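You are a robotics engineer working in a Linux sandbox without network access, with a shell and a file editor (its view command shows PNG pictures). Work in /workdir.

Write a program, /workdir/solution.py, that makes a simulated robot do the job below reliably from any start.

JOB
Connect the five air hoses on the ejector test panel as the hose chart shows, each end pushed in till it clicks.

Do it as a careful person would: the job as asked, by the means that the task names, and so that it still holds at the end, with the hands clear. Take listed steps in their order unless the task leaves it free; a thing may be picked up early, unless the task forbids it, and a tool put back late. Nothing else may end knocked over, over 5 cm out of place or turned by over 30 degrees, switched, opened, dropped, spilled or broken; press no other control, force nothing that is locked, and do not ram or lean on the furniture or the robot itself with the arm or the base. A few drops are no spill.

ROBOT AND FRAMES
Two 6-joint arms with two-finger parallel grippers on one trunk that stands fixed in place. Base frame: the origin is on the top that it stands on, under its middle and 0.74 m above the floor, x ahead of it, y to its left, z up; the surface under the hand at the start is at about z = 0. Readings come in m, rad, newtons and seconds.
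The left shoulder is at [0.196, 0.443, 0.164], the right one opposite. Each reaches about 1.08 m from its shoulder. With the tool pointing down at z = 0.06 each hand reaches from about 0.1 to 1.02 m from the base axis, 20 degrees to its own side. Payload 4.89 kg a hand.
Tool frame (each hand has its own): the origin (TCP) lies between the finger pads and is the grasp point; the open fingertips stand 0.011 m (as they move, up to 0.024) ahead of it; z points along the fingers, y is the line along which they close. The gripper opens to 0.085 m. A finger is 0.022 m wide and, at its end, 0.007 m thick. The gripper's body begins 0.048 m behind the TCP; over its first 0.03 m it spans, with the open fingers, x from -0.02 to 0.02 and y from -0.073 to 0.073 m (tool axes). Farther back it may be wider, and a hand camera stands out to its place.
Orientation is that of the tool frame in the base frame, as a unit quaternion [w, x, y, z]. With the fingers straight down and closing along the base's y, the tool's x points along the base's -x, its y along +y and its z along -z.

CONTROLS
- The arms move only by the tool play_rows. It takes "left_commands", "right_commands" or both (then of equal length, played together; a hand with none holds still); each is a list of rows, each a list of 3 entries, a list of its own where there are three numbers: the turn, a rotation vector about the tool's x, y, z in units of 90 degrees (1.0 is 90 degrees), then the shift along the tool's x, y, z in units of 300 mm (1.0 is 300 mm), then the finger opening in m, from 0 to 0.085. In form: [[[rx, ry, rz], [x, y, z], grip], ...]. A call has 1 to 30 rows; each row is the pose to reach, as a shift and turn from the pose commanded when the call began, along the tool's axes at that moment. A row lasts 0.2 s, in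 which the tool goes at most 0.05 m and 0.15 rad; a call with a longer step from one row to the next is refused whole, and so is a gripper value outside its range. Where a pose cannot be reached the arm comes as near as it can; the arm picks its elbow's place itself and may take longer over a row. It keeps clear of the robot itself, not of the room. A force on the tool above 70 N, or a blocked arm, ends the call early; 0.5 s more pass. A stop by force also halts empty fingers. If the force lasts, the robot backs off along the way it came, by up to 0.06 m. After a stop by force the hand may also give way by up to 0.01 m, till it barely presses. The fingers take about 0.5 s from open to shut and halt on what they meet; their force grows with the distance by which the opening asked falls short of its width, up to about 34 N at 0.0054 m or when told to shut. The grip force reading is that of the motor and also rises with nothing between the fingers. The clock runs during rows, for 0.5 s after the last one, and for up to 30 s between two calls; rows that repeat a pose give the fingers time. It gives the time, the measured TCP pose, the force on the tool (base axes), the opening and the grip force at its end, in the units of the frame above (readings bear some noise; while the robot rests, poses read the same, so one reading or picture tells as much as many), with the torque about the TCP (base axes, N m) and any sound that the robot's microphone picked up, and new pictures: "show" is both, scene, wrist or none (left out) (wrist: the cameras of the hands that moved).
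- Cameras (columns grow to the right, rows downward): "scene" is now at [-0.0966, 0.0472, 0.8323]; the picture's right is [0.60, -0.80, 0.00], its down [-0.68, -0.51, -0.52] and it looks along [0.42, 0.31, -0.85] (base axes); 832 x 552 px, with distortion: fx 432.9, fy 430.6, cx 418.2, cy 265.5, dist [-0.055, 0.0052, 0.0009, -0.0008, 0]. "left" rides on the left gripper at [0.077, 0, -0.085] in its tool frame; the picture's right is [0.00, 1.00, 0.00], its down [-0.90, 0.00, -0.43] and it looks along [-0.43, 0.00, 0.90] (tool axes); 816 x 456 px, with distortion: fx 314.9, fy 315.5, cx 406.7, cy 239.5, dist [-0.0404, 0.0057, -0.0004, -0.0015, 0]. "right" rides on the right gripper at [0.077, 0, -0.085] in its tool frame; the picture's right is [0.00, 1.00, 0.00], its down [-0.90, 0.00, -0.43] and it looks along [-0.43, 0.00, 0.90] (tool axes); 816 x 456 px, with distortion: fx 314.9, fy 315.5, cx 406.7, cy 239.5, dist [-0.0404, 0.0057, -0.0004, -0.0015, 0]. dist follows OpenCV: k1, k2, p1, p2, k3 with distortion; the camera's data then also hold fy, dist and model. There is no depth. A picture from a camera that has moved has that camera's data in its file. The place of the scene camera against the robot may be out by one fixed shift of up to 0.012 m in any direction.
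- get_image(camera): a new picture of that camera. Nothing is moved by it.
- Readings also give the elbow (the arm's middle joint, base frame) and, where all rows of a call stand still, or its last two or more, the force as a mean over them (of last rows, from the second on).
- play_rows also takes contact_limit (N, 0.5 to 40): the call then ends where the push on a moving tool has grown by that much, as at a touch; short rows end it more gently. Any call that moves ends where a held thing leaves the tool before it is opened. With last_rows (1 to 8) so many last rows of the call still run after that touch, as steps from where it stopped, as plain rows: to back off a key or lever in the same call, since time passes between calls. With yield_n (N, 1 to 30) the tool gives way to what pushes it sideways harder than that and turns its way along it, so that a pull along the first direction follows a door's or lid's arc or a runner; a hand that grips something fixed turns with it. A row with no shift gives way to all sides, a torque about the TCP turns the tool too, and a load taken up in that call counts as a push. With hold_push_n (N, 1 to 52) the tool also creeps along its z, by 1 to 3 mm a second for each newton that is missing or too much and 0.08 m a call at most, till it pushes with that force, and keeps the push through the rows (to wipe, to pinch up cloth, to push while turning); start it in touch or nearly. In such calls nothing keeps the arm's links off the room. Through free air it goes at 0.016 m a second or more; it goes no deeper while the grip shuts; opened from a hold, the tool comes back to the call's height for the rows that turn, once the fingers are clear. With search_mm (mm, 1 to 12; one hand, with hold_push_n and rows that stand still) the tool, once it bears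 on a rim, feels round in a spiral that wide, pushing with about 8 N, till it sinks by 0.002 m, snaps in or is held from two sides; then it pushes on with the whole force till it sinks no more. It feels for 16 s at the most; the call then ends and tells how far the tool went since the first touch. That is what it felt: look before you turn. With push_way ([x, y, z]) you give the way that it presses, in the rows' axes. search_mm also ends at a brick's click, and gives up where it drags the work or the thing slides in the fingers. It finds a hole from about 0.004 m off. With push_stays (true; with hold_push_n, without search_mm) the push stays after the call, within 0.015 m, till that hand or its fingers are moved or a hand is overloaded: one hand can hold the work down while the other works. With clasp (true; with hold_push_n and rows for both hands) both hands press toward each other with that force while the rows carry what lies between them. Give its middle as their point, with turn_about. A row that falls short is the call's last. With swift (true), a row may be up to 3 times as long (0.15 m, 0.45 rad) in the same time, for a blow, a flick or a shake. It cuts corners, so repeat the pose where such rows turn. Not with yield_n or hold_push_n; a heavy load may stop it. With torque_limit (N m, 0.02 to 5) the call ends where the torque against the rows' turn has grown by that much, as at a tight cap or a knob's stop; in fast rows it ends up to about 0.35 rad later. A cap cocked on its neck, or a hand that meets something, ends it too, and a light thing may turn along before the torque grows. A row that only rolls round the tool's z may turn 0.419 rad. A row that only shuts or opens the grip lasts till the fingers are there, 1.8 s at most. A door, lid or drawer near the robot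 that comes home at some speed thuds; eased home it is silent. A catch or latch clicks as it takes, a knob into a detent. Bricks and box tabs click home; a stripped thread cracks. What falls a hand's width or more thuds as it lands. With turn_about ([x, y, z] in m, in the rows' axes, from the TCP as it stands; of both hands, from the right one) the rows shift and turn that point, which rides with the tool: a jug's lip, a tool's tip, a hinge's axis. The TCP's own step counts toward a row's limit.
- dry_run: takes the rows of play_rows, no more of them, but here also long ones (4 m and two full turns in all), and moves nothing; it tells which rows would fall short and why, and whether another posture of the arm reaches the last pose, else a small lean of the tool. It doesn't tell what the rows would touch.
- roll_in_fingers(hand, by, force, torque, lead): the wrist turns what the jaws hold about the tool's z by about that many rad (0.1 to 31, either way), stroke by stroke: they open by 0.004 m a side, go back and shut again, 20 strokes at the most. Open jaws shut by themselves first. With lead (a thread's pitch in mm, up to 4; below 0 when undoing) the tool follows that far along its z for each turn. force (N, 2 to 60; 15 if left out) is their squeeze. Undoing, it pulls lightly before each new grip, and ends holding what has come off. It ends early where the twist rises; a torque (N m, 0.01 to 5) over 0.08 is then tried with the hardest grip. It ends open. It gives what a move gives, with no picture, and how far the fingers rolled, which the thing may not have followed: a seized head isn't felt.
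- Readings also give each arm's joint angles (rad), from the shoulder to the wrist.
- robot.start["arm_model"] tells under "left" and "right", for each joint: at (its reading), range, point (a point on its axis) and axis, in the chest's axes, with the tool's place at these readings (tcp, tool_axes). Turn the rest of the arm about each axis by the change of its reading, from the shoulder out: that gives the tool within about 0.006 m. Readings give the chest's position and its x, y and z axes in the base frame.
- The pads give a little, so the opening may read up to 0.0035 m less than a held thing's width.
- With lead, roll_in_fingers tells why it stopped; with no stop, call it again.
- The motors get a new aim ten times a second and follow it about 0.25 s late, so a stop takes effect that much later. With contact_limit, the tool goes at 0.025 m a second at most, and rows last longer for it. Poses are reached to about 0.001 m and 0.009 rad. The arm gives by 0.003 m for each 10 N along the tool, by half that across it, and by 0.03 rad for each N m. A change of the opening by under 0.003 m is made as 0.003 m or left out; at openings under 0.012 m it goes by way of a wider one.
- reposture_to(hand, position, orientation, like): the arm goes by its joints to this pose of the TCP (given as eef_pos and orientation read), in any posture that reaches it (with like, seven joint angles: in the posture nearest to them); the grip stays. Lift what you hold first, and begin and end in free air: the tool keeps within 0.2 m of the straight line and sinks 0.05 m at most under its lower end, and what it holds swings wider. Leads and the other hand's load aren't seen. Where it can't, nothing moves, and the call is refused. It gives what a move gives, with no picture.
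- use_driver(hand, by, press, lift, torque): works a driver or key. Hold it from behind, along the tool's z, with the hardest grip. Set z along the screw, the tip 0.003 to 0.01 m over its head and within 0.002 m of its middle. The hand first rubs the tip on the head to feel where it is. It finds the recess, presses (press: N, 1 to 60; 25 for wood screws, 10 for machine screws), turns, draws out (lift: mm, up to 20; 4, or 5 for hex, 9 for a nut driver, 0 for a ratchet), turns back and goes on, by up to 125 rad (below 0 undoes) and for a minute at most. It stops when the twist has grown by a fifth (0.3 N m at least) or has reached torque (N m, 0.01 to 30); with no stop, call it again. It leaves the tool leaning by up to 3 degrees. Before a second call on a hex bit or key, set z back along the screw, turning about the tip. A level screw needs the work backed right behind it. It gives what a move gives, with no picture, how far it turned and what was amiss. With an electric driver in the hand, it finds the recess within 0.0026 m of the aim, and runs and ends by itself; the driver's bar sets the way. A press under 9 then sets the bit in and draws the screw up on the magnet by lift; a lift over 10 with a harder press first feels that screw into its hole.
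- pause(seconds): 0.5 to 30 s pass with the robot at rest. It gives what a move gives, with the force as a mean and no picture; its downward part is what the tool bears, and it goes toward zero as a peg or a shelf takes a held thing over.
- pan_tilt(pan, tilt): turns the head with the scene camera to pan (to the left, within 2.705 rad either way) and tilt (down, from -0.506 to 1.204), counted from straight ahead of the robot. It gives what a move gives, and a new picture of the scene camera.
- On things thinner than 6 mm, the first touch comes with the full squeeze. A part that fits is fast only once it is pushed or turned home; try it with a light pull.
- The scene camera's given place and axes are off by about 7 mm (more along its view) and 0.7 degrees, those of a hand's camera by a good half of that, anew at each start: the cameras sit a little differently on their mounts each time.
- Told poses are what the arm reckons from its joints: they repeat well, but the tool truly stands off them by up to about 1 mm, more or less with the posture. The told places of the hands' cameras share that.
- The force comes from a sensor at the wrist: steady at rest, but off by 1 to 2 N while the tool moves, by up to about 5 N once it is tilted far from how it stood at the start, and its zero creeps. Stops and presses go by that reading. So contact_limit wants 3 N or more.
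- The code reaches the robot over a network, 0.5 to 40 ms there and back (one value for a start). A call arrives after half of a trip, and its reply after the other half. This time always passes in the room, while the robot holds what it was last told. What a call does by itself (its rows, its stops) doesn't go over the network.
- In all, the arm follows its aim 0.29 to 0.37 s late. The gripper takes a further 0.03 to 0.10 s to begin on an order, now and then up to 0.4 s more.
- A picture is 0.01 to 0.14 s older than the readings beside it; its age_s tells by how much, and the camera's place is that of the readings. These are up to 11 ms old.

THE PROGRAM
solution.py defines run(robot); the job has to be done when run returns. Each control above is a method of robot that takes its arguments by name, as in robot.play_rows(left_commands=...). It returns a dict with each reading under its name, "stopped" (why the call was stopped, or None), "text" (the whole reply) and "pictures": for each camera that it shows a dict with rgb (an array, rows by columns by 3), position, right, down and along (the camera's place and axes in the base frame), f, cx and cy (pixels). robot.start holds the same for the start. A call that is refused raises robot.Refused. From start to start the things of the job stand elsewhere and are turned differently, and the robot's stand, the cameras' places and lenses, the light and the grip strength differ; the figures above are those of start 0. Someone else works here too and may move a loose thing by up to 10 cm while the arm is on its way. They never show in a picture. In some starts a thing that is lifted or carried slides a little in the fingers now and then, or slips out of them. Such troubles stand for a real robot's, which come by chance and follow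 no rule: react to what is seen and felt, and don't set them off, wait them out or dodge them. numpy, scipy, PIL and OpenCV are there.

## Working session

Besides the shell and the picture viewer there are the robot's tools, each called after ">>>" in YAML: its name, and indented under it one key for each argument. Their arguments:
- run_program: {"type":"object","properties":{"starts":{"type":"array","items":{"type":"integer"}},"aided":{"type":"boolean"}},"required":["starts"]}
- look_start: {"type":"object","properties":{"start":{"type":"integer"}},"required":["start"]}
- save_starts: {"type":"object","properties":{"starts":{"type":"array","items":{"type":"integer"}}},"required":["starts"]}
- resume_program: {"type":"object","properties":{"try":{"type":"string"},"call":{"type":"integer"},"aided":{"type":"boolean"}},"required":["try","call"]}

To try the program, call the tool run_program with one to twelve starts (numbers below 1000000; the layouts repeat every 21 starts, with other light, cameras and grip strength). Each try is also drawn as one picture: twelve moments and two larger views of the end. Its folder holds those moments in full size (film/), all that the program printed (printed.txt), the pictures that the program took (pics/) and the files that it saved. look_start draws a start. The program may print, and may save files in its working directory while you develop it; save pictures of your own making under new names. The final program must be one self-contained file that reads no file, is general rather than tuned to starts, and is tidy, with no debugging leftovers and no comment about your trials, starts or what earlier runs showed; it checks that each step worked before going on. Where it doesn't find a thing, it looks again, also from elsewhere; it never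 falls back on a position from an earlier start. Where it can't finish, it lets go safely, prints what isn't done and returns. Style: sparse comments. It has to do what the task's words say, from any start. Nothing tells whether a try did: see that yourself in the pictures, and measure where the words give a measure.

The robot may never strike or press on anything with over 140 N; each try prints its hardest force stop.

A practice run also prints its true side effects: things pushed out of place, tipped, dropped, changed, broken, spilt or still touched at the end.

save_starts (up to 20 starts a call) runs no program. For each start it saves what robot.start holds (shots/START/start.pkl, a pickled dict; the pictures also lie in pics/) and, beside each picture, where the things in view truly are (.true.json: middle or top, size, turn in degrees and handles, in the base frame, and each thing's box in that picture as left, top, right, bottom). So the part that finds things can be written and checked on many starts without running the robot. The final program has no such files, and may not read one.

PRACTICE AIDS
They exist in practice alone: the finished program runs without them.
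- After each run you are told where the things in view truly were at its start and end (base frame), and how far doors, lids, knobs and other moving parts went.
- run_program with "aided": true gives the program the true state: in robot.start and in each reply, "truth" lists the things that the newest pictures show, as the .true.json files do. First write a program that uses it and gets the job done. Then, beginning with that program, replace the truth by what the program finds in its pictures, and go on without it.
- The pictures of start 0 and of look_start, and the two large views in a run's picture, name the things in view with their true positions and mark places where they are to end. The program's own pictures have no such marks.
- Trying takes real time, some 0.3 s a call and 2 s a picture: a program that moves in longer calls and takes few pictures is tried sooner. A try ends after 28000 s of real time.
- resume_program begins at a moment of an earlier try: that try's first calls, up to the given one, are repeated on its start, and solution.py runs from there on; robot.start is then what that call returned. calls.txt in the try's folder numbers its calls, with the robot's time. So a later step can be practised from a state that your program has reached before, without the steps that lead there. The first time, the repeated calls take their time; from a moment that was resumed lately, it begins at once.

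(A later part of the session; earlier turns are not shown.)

>>> resume_program:
  try: "021_start5"
  call: 295
  aided: true

```text
start 5: the program ran to its end; ended at 541 s after 19 calls; force stops 0; side effects: hose blue one a end0 is still touched; picture: runs/022_start5/film.png
truly, at the start (base frame, m): black hose middle [0.44, 0.693, 0.004]; black hose end middle [0.306, 0.684, 0.007], turned -86.0 degrees; black hose end middle [0.573, 0.712, 0.006], turned -82.0 degrees; blue hose middle [0.471, 0.576, 0.004]; blue hose end middle [0.337, 0.565, 0.006], turned -84.0 degrees; blue hose end middle [0.604, 0.594, 0.006], turned -84.0 degrees; yellow hose middle [0.296, 0.663, 0.009]; yellow hose end middle [0.169, 0.62, 0.006], turned -71.0 degrees; yellow hose end middle [0.419, 0.716, 0.007], turned -65.0 degrees; blue hose middle [0.252, 0.149, 0.008]; blue hose end middle [0.128, 0.201, 0.006], turned -112.0 degrees; blue hose end middle [0.378, 0.104, 0.007], turned -108.0 degrees; yellow hose middle [0.289, 0.118, 0.004]; yellow hose end middle [0.16, 0.082, 0.007], turned -74.0 degrees; yellow hose end middle [0.417, 0.158, 0.007], turned -74.0 degrees; yellow cloth middle [0.344, -0.237, 0.021], its own corners [[0.382, -0.196, 0.055], [0.292, -0.162, 0.03], [0.294, -0.296, 0.005], [0.382, -0.33, 0.014]], 29% lying open
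truly, at the end (base frame, m): blue hose middle [0.37, 0.293, 0.101]; blue hose end middle [0.345, 0.218, 0.063], turned -45.0 degrees; yellow hose middle [0.27, 0.27, 0.138]; yellow hose end middle [0.27, 0.328, 0.07], turned 118.0 degrees; yellow hose end middle [0.275, 0.218, 0.064], turned -129.0 degrees; blue hose middle [0.252, 0.172, 0.004]; blue hose end middle [0.119, 0.193, 0.007], turned -101.0 degrees; blue hose end middle [0.386, 0.167, 0.007], turned -91.0 degrees; yellow hose middle [0.264, 0.42, 0.13]; yellow hose end middle [0.274, 0.487, 0.063], turned 4.0 degrees; yellow hose end middle [0.271, 0.377, 0.069], turned -65.0 degrees; hose chart middle [0.642, 0.353, 0.133], turned -90.0 degrees; yellow cloth middle [0.344, -0.237, 0.021], its own corners [[0.382, -0.196, 0.055], [0.292, -0.162, 0.03], [0.294, -0.296, 0.005], [0.382, -0.33, 0.014]], 29% lying open; laundry tray middle [0.275, -0.305, 0.015], turned -90.0 degrees; blue cloth middle [0.219, -0.239, 0.02], its own corners [[0.287, -0.162, 0.009], [0.167, -0.163, 0.027], [0.14, -0.293, 0.03], [0.295, -0.302, 0.009]], 33% lying open
```

```bash
cd /workdir && sed -n 290,298p runs/021_start5/calls.txt | cut -c1-200; cat runs/022*/log.txt | cut -c1-220
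```

```text
290 517.9 s play_rows
291 519.1 s play_rows
292 520.3 s play_rows
293 521.5 s play_rows
294 522.7 s play_rows
295 523.9 s play_rows
296 524.9 s play_rows
297 526.4 s play_rows
298 527.8 s play_rows
[3 526s p1] spin 1 [ 2.97 -2.06 -1.17] [ 0.0768 -0.0194 -0.0469] 0.0128 (((0.3450, 0.2180, 0.0630), -48.0000), ((0.3970, 0.3850, 0.0250), 13.0000), ((0.1190, 0.1930, 0.0070), -101.0000), ((0.3860, 0.1670, 0.0070), -91.00
[5 528s p2] spin 2 [ 3.13 -1.31 -1.66] [ 0.0373  0.0413 -0.0604] 0.0128 (((0.3450, 0.2180, 0.0630), -43.0000), ((0.3980, 0.3850, 0.0250), 9.0000), ((0.1190, 0.1930, 0.0070), -101.0000), ((0.3860, 0.1670, 0.0070), -91.000
[6 529s p2] spin 3 [ 3.56 -1.39 -0.72] [-0.0043  0.0319 -0.1019] 0.0128 
[8 530s p3] spin 4 [ 3.17 -0.02  2.23] [ 0.102   0.1079 -0.0652] 0.0128 (((0.3450, 0.2180, 0.0630), -31.0000), ((0.3980, 0.3850, 0.0250), 2.0000), ((0.1190, 0.1930, 0.0070), -101.0000), ((0.3860, 0.1670, 0.0070), -91.000
[9 531s p3] spin 5 [ 2.32 -1.22  2.79] [ 0.0303  0.1549 -0.0753] 0.0128 
[11 533s p4] spin 6 [ 2.86 -0.52  2.23] [ 0.1026  0.1825 -0.078 ] 0.0128 (((0.3450, 0.2180, 0.0630), -20.0000), ((0.3990, 0.3860, 0.0250), -5.0000), ((0.1190, 0.1930, 0.0070), -101.0000), ((0.3860, 0.1670, 0.0070), -91.0
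[12 534s p4] spin 7 [ 3.01 -1.2   3.73] [ 0.0804  0.2497 -0.0156] 0.0128 
[14 535s p5] spin 8 [ 3.14 -0.94  3.11] [-0.034   0.2889  0.0151] 0.0128 (((0.3450, 0.2180, 0.0630), -8.0000), ((0.3990, 0.3860, 0.0250), -12.0000), ((0.1190, 0.1930, 0.0070), -101.0000), ((0.3860, 0.1670, 0.0070), -91.0
[15 536s p5] spin 7 [ 4.27 -1.1   3.03] [ 0.0418  0.1902 -0.0338] 0.0128 
[16 538s p5] spin 5 [ 3.25 -2.03  2.11] [ 0.081   0.1543 -0.0157] 0.0128 
[17 539s p5] spin 3 [ 2.53 -2.45 -0.79] [0.1417 0.0754 0.0177] 0.0128 
[19 540s p6] spin 1 [ 3.26 -2.33 -0.91] [0.0791 0.0389 0.041 ] 0.0128 (((0.3450, 0.2180, 0.0630), -45.0000), ((0.3970, 0.3860, 0.0250), 8.0000), ((0.1190, 0.1930, 0.0070), -101.0000), ((0.3860, 0.1670, 0.0070), -91.0000)
```

```bash
cd /workdir && for r in 018_start20 019_start20 020_start4; do echo == $r; sed -n '/^def run(robot)/,$p' runs/$r/solution.py | tail -n 14 | cut -c1-200; cut -c1-170 runs/$r/log.txt | head -30; done; sed -n '/seat LEFT OUT/,/STEP/p' runs/021_start15/log.txt | head -64 | cut -c1-130
```

```text
== 018_start20
    spot = room.place(TURNING_PLACE) + 0.04 * UP
    way = job.carry_high(spot, 0.0)
    def show(tag):
        out = measure_flop(arm.look(), job.held(colour))
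        print(tag, out and round(np.degrees(wrap(out - way - np.pi))), true_flop(job, colour, way)[:1], versus(job.held(colour))[-14:])
    show('begin')
    for f, tilt in ((1.6, 0.5), (-1.6, 0.5), (0, 0.5), (1.6, 0.9), (-1.6, 0.9), (0.8, 0.7), (-0.8, 0.7)):
        p, R = upright(job.hold, spot, way)
        T = rotation(tilt * heading(np.float64(way + np.pi + f + np.pi / 2)))
        ok = arm.travel(spot + T @ (p - spot), T @ R, 0.25, speed=0.7, hold=4)
        arm.travel(p, R, 0.25, speed=0.7, hold=5)
        show(f'{np.degrees(f):.0f} by {tilt} {ok}')
        if f == 1.6:
            arm.wait(8); show('   later')
[1 0s p1]    flop blob [-0.0743 -0.1577 -0.0173] 0.5121
== 019_start20
    spot = room.place(TURNING_PLACE) + 0.04 * UP
    way = job.carry_high(spot, -1.2)
    def show(tag):
        out = measure_flop(arm.look(), job.held(colour))
        print(tag, out and round(np.degrees(wrap(out - way - np.pi))), true_flop(job, colour, way)[:1], versus(job.held(colour))[-14:])
    show('begin')
    for f, tilt in ((1.6, 0.5), (-1.6, 0.5), (0, 0.5), (1.6, 0.9), (-1.6, 0.9), (0.8, 0.7), (-0.8, 0.7)):
        p, R = upright(job.hold, spot, way)
        T = rotation(tilt * heading(np.float64(way + np.pi + f + np.pi / 2)))
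        ok = arm.travel(spot + T @ (p - spot), T @ R, 0.25, speed=0.7, hold=4)
        arm.travel(p, R, 0.25, speed=0.7, hold=5)
        show(f'{np.degrees(f):.0f} by {tilt} {ok}')
        if f == 1.6:
            arm.wait(8); show('   later')
[6 260s p2]    flop blob [-0.0559  0.1472  0.0145] 0.8885
[8 268s p3]    flop blob [-0.0554  0.1463  0.0126] 0.8686
[11 274s p4]    flop blob [-0.0594  0.1611  0.0121] 0.7667
[11 274s p4]    flop blob [-0.0066  0.172  -0.0554] 0.7009
[14 280s p5]    flop blob [-0.0588  0.1586  0.0121] 0.7633
[17 287s p6]    flop blob [-0.0576  0.1543  0.0148] 0.8084
[19 296s p7]    flop blob [-0.0591  0.1591  0.0131] 0.7785
[20 300s p7]       !! stopped in row 13 (left hand): the arm was blocked (hand on something outside); the commanded pose is now the measured one (the left wrist leant on 
[21 301s p7]       !! stopped in row 3 (left hand): the arm was blocked (hand on something outside); the commanded pose is now the measured one (the left wrist leant on s
[22 302s p7]       !! stopped in row 3 (left hand): the arm was blocked (hand on something outside); the commanded pose is now the measured one (the left wrist leant on s
[23 306s p7]       !! None (the left wrist leant on something, up to 18 N, hardest press of base, trunk or arm so far: 76 N, stops so far: 3) [0.4267 0.3578 0.4053]
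[24 306s p8]    flop blob [-0.0588  0.1586  0.0129] 0.7752
[24 306s p8]    flop blob [-0.0089  0.1684 -0.0609] 0.5240
[25 309s p8]       !! None (hardest press of base, trunk or arm so far: 76 N, stops so far: 3) [0.4027 0.3677 0.4045]
[26 313s p8]       !! None (hardest press of base, trunk or arm so far: 76 N, stops so far: 3) [0.4268 0.3576 0.4057]
[27 313s p9]    flop blob [-0.0599  0.1584  0.0138] 0.7880
[28 316s p9]       !! None (hardest press of base, trunk or arm so far: 76 N, stops so far: 3) [0.4378 0.3811 0.4045]
[29 320s p9]       !! None (hardest press of base, trunk or arm so far: 76 N, stops so far: 3) [0.4268 0.3579 0.4054]
[30 320s p10]    flop blob [-0.06    0.1579  0.0134] 0.7810
== 020_start4
    spot = room.place(TURNING_PLACE) + 0.04 * UP
    way = job.carry_high(spot, -1.2)
    def show(tag):
        out = measure_flop(arm.look(), job.held(colour))
        print(tag, out and round(np.degrees(wrap(out - way - np.pi))), true_flop(job, colour, way)[:1], versus(job.held(colour))[-14:])
    show('begin')
    for f, tilt in ((1.6, 0.5), (-1.6, 0.5), (0, 0.5), (1.6, 0.9), (-1.6, 0.9), (0.8, 0.7), (-0.8, 0.7)):
        p, R = upright(job.hold, spot, way)
        T = rotation(tilt * heading(np.float64(way + np.pi + f + np.pi / 2)))
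        ok = arm.travel(spot + T @ (p - spot), T @ R, 0.25, speed=0.7, hold=4)
        arm.travel(p, R, 0.25, speed=0.7, hold=5)
        show(f'{np.degrees(f):.0f} by {tilt} {ok}')
        if f == 1.6:
            arm.wait(8); show('   later')
[2 80s p1]    flop blob [ 0.1343  0.0801 -0.0302] 0.3343
[5 85s p2]    flop blob [-0.063   0.1564  0.0112] 0.7462
[7 94s p3]    flop blob [-0.0635  0.1567  0.0121] 0.7595
[10 100s p4]    flop blob [ 0.0103  0.161  -0.0541] 0.2192
[13 105s p5]    flop blob [-0.0009  0.1622 -0.0546] 0.2171
[16 113s p6]    flop blob [-0.0634  0.1564  0.0115] 0.7497
[18 122s p7]    flop blob [-0.0634  0.1565  0.0116] 0.7512
[19 125s p7]       !! stopped in row 13 (left hand): the arm was blocked (hand on something outside); the commanded pose is now the measured one (the left wrist leant on 
[20 127s p7]       !! stopped in row 3 (left hand): the arm was blocked (hand on something outside); the commanded pose is now the measured one (the left wrist leant on s
[21 129s p7]       !! stopped in row 3 (left hand): the arm was blocked (hand on something outside); the commanded pose is now the measured one (the left wrist leant on s
[22 133s p7]       !! None (hardest press of base, trunk or arm so far: 64 N, stops so far: 3) [0.4781 0.3056 0.4063]
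[23 133s p8]    flop blob [ 0.0088  0.1594 -0.0592] 0.2941
[24 136s p8]       !! None (hardest press of base, trunk or arm so far: 64 N, stops so far: 3) [0.453  0.3158 0.4063]
[25 140s p8]       !! None (hardest press of base, trunk or arm so far: 64 N, stops so far: 3) [0.4774 0.3053 0.406 ]
[26 140s p9]    flop blob [-0.0624  0.157   0.0119] 0.7561
[27 143s p9]       !! None (hardest press of base, trunk or arm so far: 64 N, stops so far: 3) [0.4885 0.3297 0.4068]
[28 147s p9]       !! None (hardest press of base, trunk or arm so far: 64 N, stops so far: 3) [0.4776 0.3054 0.4059]
[29 147s p10]    flop blob [-0.0046  0.1603 -0.0611] 0.3195
[174 340s p48]   seat LEFT OUT way 130.0000 mouth-port [-0.7418 -0.8208  0.2052]
[174 340s p48]     peck 0.0000 0.0000
[175 342s p48]       !! None (the left upper arm leant on something, up to 6 N) [0.2788 0.6046 0.0931]
[176 343s p48]       !! None (the left upper arm leant on something, up to 5 N) [0.2794 0.604  0.0933]
[177 344s p48]       !! None (the left upper arm leant on something, up to 5 N) [0.2793 0.604  0.0916]
[177 344s p48]      push [ 0.0661 -0.1458  1.0404] [-0.11  0.04  0.1 ] set()
[178 346s p48]       !! None (the left upper arm leant on something, up to 5 N) [0.2793 0.6043 0.0907]
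[178 346s p48]      push [0.0661 0.1542 0.1404] [-0.29 -0.27  0.11] set()
[179 347s p48]       !! None (the left upper arm leant on something, up to 5 N) [0.2791 0.6042 0.0897]
[179 347s p48]      push [-0.1339  0.0542 -0.8596] [-0.31 -0.14  0.25] set()
[180 348s p48]       !! None (the left upper arm leant on something, up to 5 N) [0.2798 0.6038 0.0876]
[180 348s p48]      push [ 0.5661 -0.3458 -2.9596] [ 0.09 -0.12  0.05] set()
[181 349s p48]       !! None (the left upper arm leant on something, up to 5 N) [0.2797 0.6039 0.0874]
[181 349s p48]      push [ 0.4661 -0.2458 -3.1596] [ 0.09 -0.66  3.03] set()
[182 351s p48]       !! None (the left upper arm leant on something, up to 5 N) [0.2797 0.604  0.0873]
[182 351s p48]      push [ 0.4661 -0.1458 -3.2596] [ 0.17 -1.42  7.19] set()
[183 352s p48]       !! None (the left upper arm leant on something, up to 5 N) [0.2795 0.6039 0.0873]
[183 352s p48]      push [ 0.2661 -0.2458 -3.2596] [ 2.52 -0.44 10.75] set()
[184 353s p48]       !! None (the left upper arm leant on something, up to 5 N) [0.2795 0.6039 0.0933]
[184 353s p48]     peck -0.0022 0.0000
[185 354s p48]       !! None (the left upper arm leant on something, up to 4 N) [0.2811 0.6024 0.093 ]
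[186 355s p48]      push [0.252  0.1395 1.6404] [ 0.06 -0.05  1.  ] set()
[187 357s p48]      push [ 0.152   0.4395 -0.4596] [ 0.27 -0.33  0.92] set()
[188 358s p48]       !! None (the left upper arm leant on something, up to 4 N) [0.2814 0.6024 0.0891]
[188 358s p48]      push [ 0.752  -0.0605 -1.4596] [ 0.38 -0.43  1.08] set()
[189 359s p48]       !! None (the left upper arm leant on something, up to 4 N) [0.2814 0.6023 0.0882]
[189 359s p48]      push [ 0.752  -0.1605 -2.3596] [ 0.4  -0.38  1.06] set()
[190 360s p48]       !! None (the left upper arm leant on something, up to 4 N) [0.2811 0.6025 0.0878]
[190 360s p48]      push [ 0.452   0.0395 -2.7596] [ 0.51 -1.36  5.95] set()
[191 362s p48]       !! None (the left upper arm leant on something, up to 4 N) [0.2809 0.6024 0.0877]
[191 362s p48]      push [ 0.252  -0.0605 -2.8596] [ 2.96 -0.45  8.03] set()
[192 363s p48]       !! None (the left upper arm leant on something, up to 4 N) [0.2811 0.6025 0.0877]
[192 363s p48]      push [ 0.452   0.0395 -2.8596] [-0.72 -1.47 15.24] set()
[193 364s p48]       !! None (the left upper arm leant on something, up to 4 N) [0.2812 0.6023 0.0925]
[193 364s p48]     peck 0.0022 0.0000
[194 365s p48]       !! None (the left upper arm leant on something, up to 5 N) [0.2774 0.6057 0.0925]
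[195 367s p48]       !! None (the left upper arm leant on something, up to 5 N) [0.2782 0.6063 0.0936]
[196 368s p48]       !! None (the left upper arm leant on something, up to 4 N) [0.2774 0.6052 0.0926]
[197 369s p48]       !! None (the left upper arm leant on something, up to 4 N) [0.2776 0.6054 0.0917]
[197 369s p48]      push [-0.2198 -0.4311  1.1404] [ 0.07 -0.31  0.28] set()
[198 370s p48]      push [-0.1198 -0.1311 -0.1596] [-0.27 -0.23  0.09] set()
[199 372s p48]      push [-0.1198 -0.3311 -1.8596] [-0.42 -0.14  0.09] set()
[200 373s p48]       !! None (the left upper arm leant on something, up to 4 N) [0.2777 0.6056 0.088 ]
[200 373s p48]      push [-0.1198 -0.2311 -2.5596] [-0.44 -0.13  0.13] set()
[201 374s p48]       !! None (the left upper arm leant on something, up to 4 N) [0.2776 0.6058 0.0876]
[201 374s p48]      push [-0.2198 -0.0311 -2.9596] [-0.25  0.01  2.42] set()
[202 376s p48]       !! None (the left upper arm leant on something, up to 4 N) [0.2776 0.6058 0.0875]
[202 376s p48]      push [-0.2198 -0.0311 -3.0596] [-1.81  0.54  7.29] set()
[203 377s p48]       !! None (the left upper arm leant on something, up to 4 N) [0.2763 0.6064 0.0847]
[203 377s p48]      push [-1.5198  0.5689 -5.8596] [-2.96  1.22  3.67] set()
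[204 378s p48]       !! None (the left upper arm leant on something, up to 5 N) [0.2759 0.6066 0.0835]
[204 378s p48]      push [-1.9198  0.7689 -7.0596] [-2.85  0.92  2.31] set()
[205 379s p48]       !! None (the left upper arm leant on something, up to 5 N) [0.2754 0.6062 0.0821]
[205 379s p48]      push [-2.4198  0.3689 -8.4596] [-2.3   0.77  1.5 ] set()
[206 381s p48]       !! None (the left upper arm leant on something, up to 5 N) [0.2752 0.6063 0.0807]
[206 381s p48]      push [-2.6198  0.4689 -9.8596] [-3.2   0.46  2.21] set()
[207 382s p48]       !! None (the left upper arm leant on something, up to 5 N) [0.275  0.6063 0.0797]
[207 382s p48]      push [ -2.8198   0.4689 -10.8596] [-3.26 -0.05  4.34] set()
[208 383s p48]       !! None (the left upper arm leant on something, up to 5 N) [0.2748 0.6064 0.0795]
[208 383s p48]      push [ -3.0198   0.5689 -11.0596] [-0.88 -1.99 11.17] set()
[209 384s p48]       !! None (the left upper arm leant on something, up to 5 N) [0.2746 0.6064 0.0794]
[209 384s p48]      push [ -3.2198   0.5689 -11.1596] [ 0.49  0.12 15.31] set()
[210 386s p48]       !! None (the left upper arm leant on something, up to 5 N) [0.2746 0.6064 0.0794]
[210 386s p48]      push [ -3.2198   0.5689 -11.1596] [ 0.52  0.21 15.44] set()
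```

```bash
cd /workdir && cat runs/019_start20/printed.txt runs/020_start4/printed.txt | cut -c1-140; awk '/STEP blue/{f=1} f' runs/021_start15/log.txt | sed -n '1,/seat LEFT OUT/p' | grep -v "rise" | cut -c1-210
```

```text
begin None [] 7.0 tilt 0.3/2
92 by 0.5 True 0 [] 7.0 tilt 0.1/1
   later -1 [] 7.0 tilt 0.1/1
-92 by 0.5 True -19 ['true flop -18 reach 0.172 dz -0.050'] 7.0 tilt 0.0/1
0 by 0.5 True -1 [] 7.0 tilt 0.3/2
92 by 0.9 True -1 [] 7.0 tilt 0.3/2
   later -1 [] 7.0 tilt 0.3/2
-92 by 0.9 False -18 ['true flop -18 reach 0.169 dz -0.057'] 7.0 tilt 0.2/2
46 by 0.7 True -1 [] 8.0 tilt 0.1/1
-46 by 0.7 True 0 ['true flop -12 reach 0.165 dz -0.061'] 8.0 tilt 0.2/2
begin -80 ['true flop -76 reach 0.167 dz -0.049'] 1.0 tilt 0.3/0
92 by 0.5 True 1 ['true flop -16 reach 0.173 dz -0.041'] 1.0 tilt 0.2/1
   later 1 ['true flop -8 reach 0.168 dz -0.050'] 1.0 tilt 0.2/1
-92 by 0.5 True -25 ['true flop -25 reach 0.163 dz -0.062'] 1.0 tilt 0.1/1
0 by 0.5 True -21 ['true flop -21 reach 0.166 dz -0.057'] 1.0 tilt 0.1/1
92 by 0.9 True 1 ['true flop -8 reach 0.161 dz -0.065'] 1.0 tilt 0.3/3
   later 1 ['true flop -12 reach 0.167 dz -0.059'] 1.0 tilt 0.3/3
-92 by 0.9 False -24 ['true flop -23 reach 0.165 dz -0.062'] 1.0 tilt 0.2/3
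46 by 0.7 True 0 ['true flop -13 reach 0.165 dz -0.062'] 1.0 tilt 0.2/3
-46 by 0.7 True -20 ['true flop -20 reach 0.168 dz -0.065'] 1.0 tilt 0.0/6
[142 267s p35] STEP blue ((1A, LEFT OUT)) ()
[148 285s p38]   found [0.3591 0.6918 0.0069] [ 0.9985 -0.0541  0.    ] err [-0.9  0.8  0.9] yaw -3/-94.0 tilt 90.0/90
[148 285s p38]   found [0.0912 0.7083 0.0067] [-0.997   0.0582 -0.0504] err [-0.8 -0.7  0.7] yaw 177/-94.0 tilt 87.1/90
[152 293s p40]   refine [0.0905 0.7087 0.0072] [-0.9985  0.0554  0.0041] (1.0000, 0.9444) err [-1.5 -0.3  1.2] yaw 177/-94.0 tilt 90.2/90
[152 293s p40]   grip 0.7100 [0.1077 0.7077 0.0259] lean 0.7850 depth 0.0057 skew 0.0000 roll [0.     0.0001 1.    ] back [0.     0.0001 1.    ]
[154 296s p41]   standoff [0.0905 0.7088 0.0072] [-0.9988  0.047  -0.011 ] (0.9630, 0.9815, 0.3455) err [-1.5 -0.2  1.2] yaw 177/-94.0 tilt 89.4/90
[154 296s p41]   standoff alone [0.0901 0.7092 0.0033] [-0.9941  0.0571 -0.0923] 1.0000 err [-1.9  0.2 -2.7] yaw 177/-94.0 tilt 84.7/90
[156 300s p41]       !! stopped in row 8 (left hand): the force on the tool changed by as much as was asked; the commanded pose now lies on the row's line, as far along as the tool got (stopped in row 8 (left h
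[158 302s p41]   closed 0.0127 38.5000 [-1.22  0.23  0.8 ] [0.     0.0001 0.0006]
[158 302s p41]   hold ([-0.0025  0.      0.0279], 0.7862)
[159 302s p42]    held err [-1.9 -0.1 -3.1] yaw 177/-94.0 tilt 84.7/91
[163 324s p43]    held err [ 0.7 -3.4 -2.8] yaw 52/-169.0 tilt 0.2/6 (true flop -2 reach 0.176 dz -0.036)
[165 326s p44]   flop False 0.0000 now None None best (LEFT OUT, 31) 2.6761
[167 331s p44]       !! None (the left upper arm leant on something, up to 6 N) [0.2797 0.605  0.3263]
[168 331s p45]    held err [ 2.5 -3.4 -2.8] yaw 139/-150.0 tilt 0.3/13 (true flop 1 reach 0.165 dz -0.068)
[169 333s p45]       !! None (the left upper arm leant on something, up to 6 N) [0.2795 0.6048 0.3655]
[170 333s p46]   flop False 0.0000 now (LEFT OUT, 31) 2.6761 best (LEFT OUT, 31) 2.6761
[171 337s p46]       !! None (the left upper arm leant on something, up to 7 N) [0.2798 0.6052 0.1902]
[172 337s p47]    held err [ 2.7 -3.3 -2.7] yaw -42/-150.0 tilt 0.1/13 (true flop -0 reach 0.168 dz -0.066)
[172 337s p47]    sight -1.7686 0.5879 0.0547 0.3882
[173 340s p47]       !! None (the left upper arm leant on something, up to 6 N) [0.2798 0.6051 0.1085]
[174 340s p48]    held err [ 2.7 -3.4 -2.4] yaw -42/-150.0 tilt 0.1/13 (true flop -0 reach 0.168 dz -0.067)
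[174 340s p48]    sight -1.9607 0.5229 0.0347 0.3837
[174 340s p48]   seat LEFT OUT way 130.0000 mouth-port [-0.7418 -0.8208  0.2052]
```

```bash
cd /workdir && sed -n '/STEP yellow ((1B, LEFT BACK)) LEFT BACK/,/SETBACK/p' runs/021_start20/log.txt | head -22 | cut -c1-250; echo; awk '/STEP black .* P$/{f=1} f' runs/021_start7/log.txt | grep -v rise | head -50 | cut -c1-220
```

```text
[77 153s p23] STEP yellow ((1B, LEFT BACK)) LEFT BACK
[83 162s p26]   traced 1.0000 [0.0504 0.5532 0.01  ] [-0.5301 -0.143  -0.8358] err [-1.6  1.2 -6. ] yaw -165/-65.0 tilt 33.3/34
[83 162s p26]   fitted (0.9143, 0.8611, 0.8864) err [ 1.1  0.9 -0. ] yaw -169/-65.0 tilt 34.4/34
[83 162s p26]   plan second 3.2810 out -168.5090 0.1755
[88 175s p28]   refine [0.0526 0.5517 0.0149] [-0.5455 -0.0994 -0.8322] (0.7500, 0.8462) err [ 0.6 -0.3 -1.1] yaw -170/-65.0 tilt 33.7/34
[88 175s p28]   plan second 3.2972 out -168.1642 0.1762
[88 175s p28]   grip 0.1400 [0.0534 0.5653 0.0335] lean 0.7850 depth 0.0095 skew 0.0000 roll [-0.5647  0.7772  0.2774] back [-0.5647  0.7772  0.2774]
[90 178s p29]   standoff [0.0525 0.5514 0.0147] [-0.5452 -0.1001 -0.8323] (0.7885, 0.8654, 0.6545) err [ 0.5 -0.6 -1.3] yaw -170/-65.0 tilt 33.7/34
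[94 184s p29]   closed 0.0128 31.3000 [-0.4   1.81  0.22] [0.     0.0002 0.0008]
[94 184s p29]   hold ([0.0011 0.     0.0228], 0.7827)
[95 184s p30]    held err [ 0.6 -0.6 -0.3] yaw -169/-65.0 tilt 33.4/33
[100 198s p30]       !! stopped in row 8 (left hand): the force on the tool changed by as much as was asked; the commanded pose now lies on the row's line, as far along as the tool got (stopped in row 8 (left hand): the force on the tool changed by a
[100 198s p30] SETBACK the yellow hose caught on something
[109 218s p30] STEP yellow ((1B, LEFT BACK)) LEFT BACK
[116 231s p33]   traced 1.0000 [0.1593 0.5128 0.0115] [ 0.1262 -0.6251 -0.7703] err [ 3.3 -4.2 -3.5] yaw -79/14.0 tilt 39.6/37
[116 231s p33]   fitted (0.9697, 0.7442, 1.0000) err [0.6 1.  1.2] yaw -80/14.0 tilt 37.0/37
[116 231s p33]   plan second None out -134.4283 0.0978
[120 241s p35]   refine [0.1565 0.5168 0.0135] [ 0.0988 -0.5985 -0.795 ] (1.0000, 1.0000) err [ 0.5 -0.2 -1.5] yaw -81/14.0 tilt 37.3/37
[120 241s p35]   plan second None out -134.0074 0.0987
[120 241s p35] SETBACK the free end of the hose in LEFT BACK cannot be brought to 1B
[122 244s p35] STEP yellow ((1B, LEFT BACK)) LEFT BACK
[128 253s p38]   traced 0.9630 [0.1576 0.5147 0.0178] [ 0.0892 -0.6498 -0.7549] err [ 1.6 -2.3  2.8] yaw -82/14.0 tilt 41.0/37

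[537 1012s p131] STEP black ((P, AIR)) P
[543 1019s p134]   traced 0.6296 [0.2872 0.5409 0.0809] [-0.1928  0.8427 -0.5026] no truth
[549 1030s p137]   traced 0.9630 [0.2853 0.5403 0.0799] [-0.1227  0.87   -0.4776] no truth
[549 1030s p137]   fitted (0.0000, 0.0800, 0.0000, 0.0000, 0.2800, 0.0000) no truth
[549 1030s p137]   plan second 1.8802 out 113.9873 0.2056
[554 1044s p139]   refine [0.2858 0.5421 0.0703] [-0.0497  0.968  -0.2461] (0.2000, 0.0926) no truth
[556 1050s p140]   refine [0.2858 0.5421 0.0703] [-0.0497  0.968  -0.2461] (0.2000, 0.0926, 0.0000) no truth
[558 1054s p141]   refine [0.2877 0.5432 0.0762] [0.0452 0.9984 0.0346] (0.2222, 0.0741, 0.0000, 0.1509) no truth
[558 1054s p141] SETBACK the black end is not where it was seen
[560 1060s p141] STEP black ((P, AIR)) P
[566 1067s p144]   traced 0.9630 [0.2713 0.4976 0.0439] [-0.4197  0.4765 -0.7726] err [  6.3 -20.4 -20.1] yaw 131/40.0 tilt 39.4/43
[566 1067s p144]   fitted (0.3143, 0.2222, 0.4865) no truth
[566 1067s p144]   plan second None out 123.9264 0.1749
[570 1076s p146]   refine [0.2724 0.492  0.046 ] [-0.3819  0.1379 -0.9139] (0.4423, 0.2500) no truth
[572 1079s p147]   refine [0.2724 0.493  0.0459] [-0.3705  0.2175 -0.903 ] (0.3846, 0.2115, 0.1250) no truth
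[574 1086s p148]   refine [0.2737 0.503  0.044 ] [-0.2541  0.6447 -0.721 ] (0.2407, 0.4630, 0.0385, 0.2593) err [-1.3 -9.   8. ] yaw 112/38.0 tilt 43.9/37
[574 1086s p148] SETBACK the black end is not where it was seen
[576 1093s p148] STEP black ((P, AIR)) P
[582 1100s p151]   traced 0.9630 [0.2804 0.5107 0.0486] [-0.3592  0.7139 -0.601 ] err [  3.4 -13.3 -10.4] yaw 117/34.0 tilt 53.1/42
[588 1110s p154]   traced 1.0000 [0.2775 0.5259 0.0602] [-0.3011  0.7065 -0.6404] err [0.5 1.9 1.2] yaw 113/34.0 tilt 50.2/42
[588 1110s p154]   fitted (1.0000, 0.7576, 0.9762, 0.2162, 0.8868, 0.9744) err [-1.  -0.8 -0.4] yaw 116/34.0 tilt 41.7/42
[588 1110s p154]   plan second 1.4909 out 118.5382 0.1944
[592 1121s p156]   refine [0.276  0.5229 0.0564] [-0.2907  0.5892 -0.7538] (0.9623, 0.9216) err [-1.  -1.1 -2.6] yaw 116/34.0 tilt 41.1/42
[592 1121s p156]   plan second 1.1093 out 118.5927 0.1941
[592 1121s p156]   grip 0.0000 [0.2802 0.5222 0.0788] lean 0.6100 depth 0.0095 skew 0.0000 roll [-0.0888  0.7679  0.6344] back [-0.0888  0.7679  0.6344]
[594 1126s p157]   standoff [0.2761 0.5227 0.0567] [-0.2985  0.5903 -0.75  ] (0.9245, 0.8235, 0.9630) err [-0.9 -1.3 -2.3] yaw 117/34.0 tilt 41.4/42
[599 1134s p157]   closed 0.0127 42.2000 [ 0.6   0.17 -0.06] [-0.0006 -0.0002 -0.0002]
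[599 1134s p157]   hold ([-0.0009  0.      0.0228], 0.6108)
[600 1134s p158]    held err [-1.5 -0.5 -2.5] yaw 117/34.0 tilt 41.4/42
[602 1143s p158]       !! stopped in row 8 (left hand): the force on the tool changed by as much as was asked; the commanded pose now lies on the row's line, as far along as the tool got (stopped in row 8 (left hand): th
[602 1143s p158] SETBACK the black hose caught on something
[617 1181s p162]   inspect 1B False True [ 0.2834 -0.7365  1.3027] [0.5  0.46 0.94 0.94]
[617 1181s p162]   inspect LEFT BACK False True [ 0.719  -0.9329  1.0613] [0.84 0.67 0.62 0.96]
[617 1181s p162]   inspect 2B False True [-0.1132 -0.1548 -0.2324] [0.88 0.67 0.38 1.  ]
[617 1181s p162]   inspect RIGHT BACK False True [ 0.3706  0.2269 -0.6498] [0.51 0.88 0.85 1.  ]
[617 1181s p162]   inspect RIGHT OUT False True [ 0.0841 -0.3606 -0.5573] [0.5  0.82 0.9  0.94]
[617 1181s p162]   inspect 2A False True [ 0.1779 -0.4844  0.7819] [0.92 0.77 0.96 0.71]
[617 1181s p162]   inspect LEFT OUT False True [-0.2926  0.5927  2.8683] [0.86 0.56 0.8  0.83]
[617 1181s p162]   inspect 1A False True [ 0.8248 -0.2281  1.4071] [0.98 0.67 0.96 0.76]
[617 1181s p162]   inspect P False True [-0.2126  0.3198 -0.2292] [0.88 0.65 0.86 0.75]
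[617 1181s p162] STEP black ((P, AIR)) P
[623 1192s p165]   traced 1.0000 [0.3084 0.5037 0.0316] [-0.0628  0.4477 -0.892 ] err [-1.6  0.7 -3.4] yaw 98/21.0 tilt 26.9/24
[623 1192s p165]   fitted (0.6667, 0.6154, 0.6818) err [-2.2 -1.1 -1.1] yaw 105/21.0 tilt 22.6/24
[623 1192s p165]   plan second None out 112.2083 0.1615
[627 1199s p167]   refine [0.3088 0.5024 0.0344] [-0.0909  0.3748 -0.9226] (0.8889, 0.8333) err [-1.2 -0.6 -0.6] yaw 104/21.0 tilt 22.7/24
[627 1199s p167]   plan second None out 111.8510 0.1615
[627 1199s p167] SETBACK the free end of the hose in P cannot be brought to AIR
[637 1225s p171]   inspect 1B False True [ 0.4614 -0.6845  2.3812] [0.48 0.94 0.75 0.96]
[637 1225s p171]   inspect LEFT BACK False True [ 0.4585 -0.7289  1.2975] [0.84 0.52 0.78 0.92]
[637 1225s p171]   inspect 2B False True [-0.0912  0.0626  0.1528] [0.84 0.53 0.71 1.  ]
```

View /workdir/runs/021_start20/film.png

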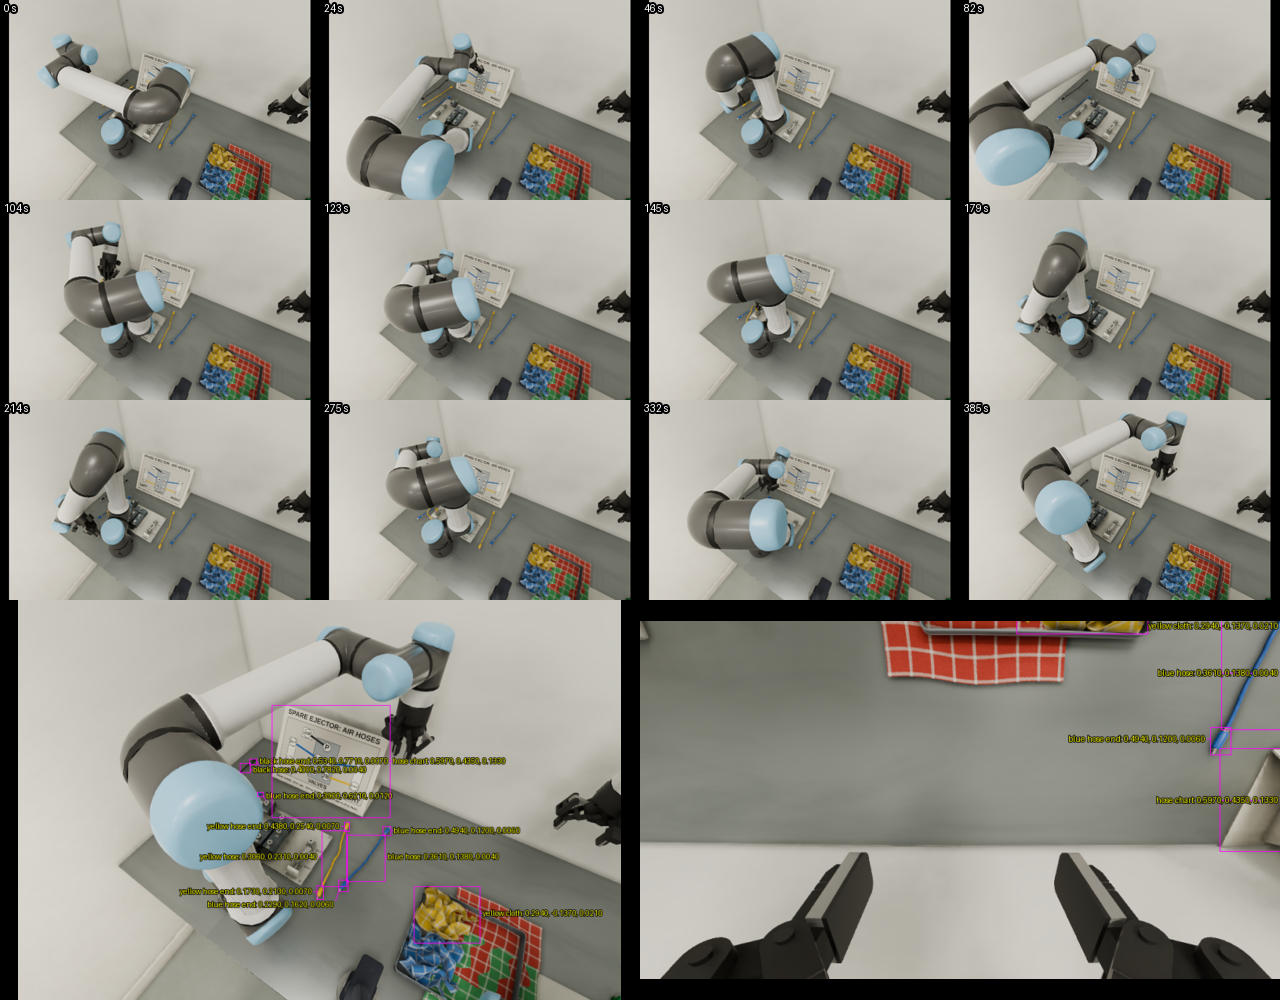

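```bash
cd /workdir; ls; ls dev dev/src 2>/dev/null; cat dev/build.sh; wc -l dev/src/* src/* 2>/dev/null
```

```text
__pycache__
dev
pics
runs
shots
solution.py
src
start0
dev:
base.py
build.sh
cam.py
data.py
held.py
held2.py
hooks.py
kin.py
m1.png
m2.png
m3.png
m_chart.png
m_l.png
m_r.png
m_w12.png
m_w4.png
mont.py
resume.py
show.py
sum.sh
survey.py
t1.py
t10.py
t11.py
t12.py
t13.py
t14.py
t15.py
t16.py
t17.py
t18.py
t19.py
t2.py
t20.py
t21.py
t22.py
t3.py
t4.py
t5.py
t6.py
t7.py
t8.py
t9.py
v.py
#!/bin/bash
cd /workdir
if [ "$1" = final ]; then cat src/[a-z]_*.py | grep -v '#dev$' > solution.py
else cat src/[a-z]_*.py dev/hooks.py > solution.py; fi
python -m pyflakes solution.py 2>/dev/null || python -m py_compile solution.py
wc -l solution.py
  314 src/a_geom.py
   98 src/b_arm.py
  192 src/c_view.py
  243 src/d_find.py
  263 src/e_plan.py
  551 src/f_job.py
 1661 total
```

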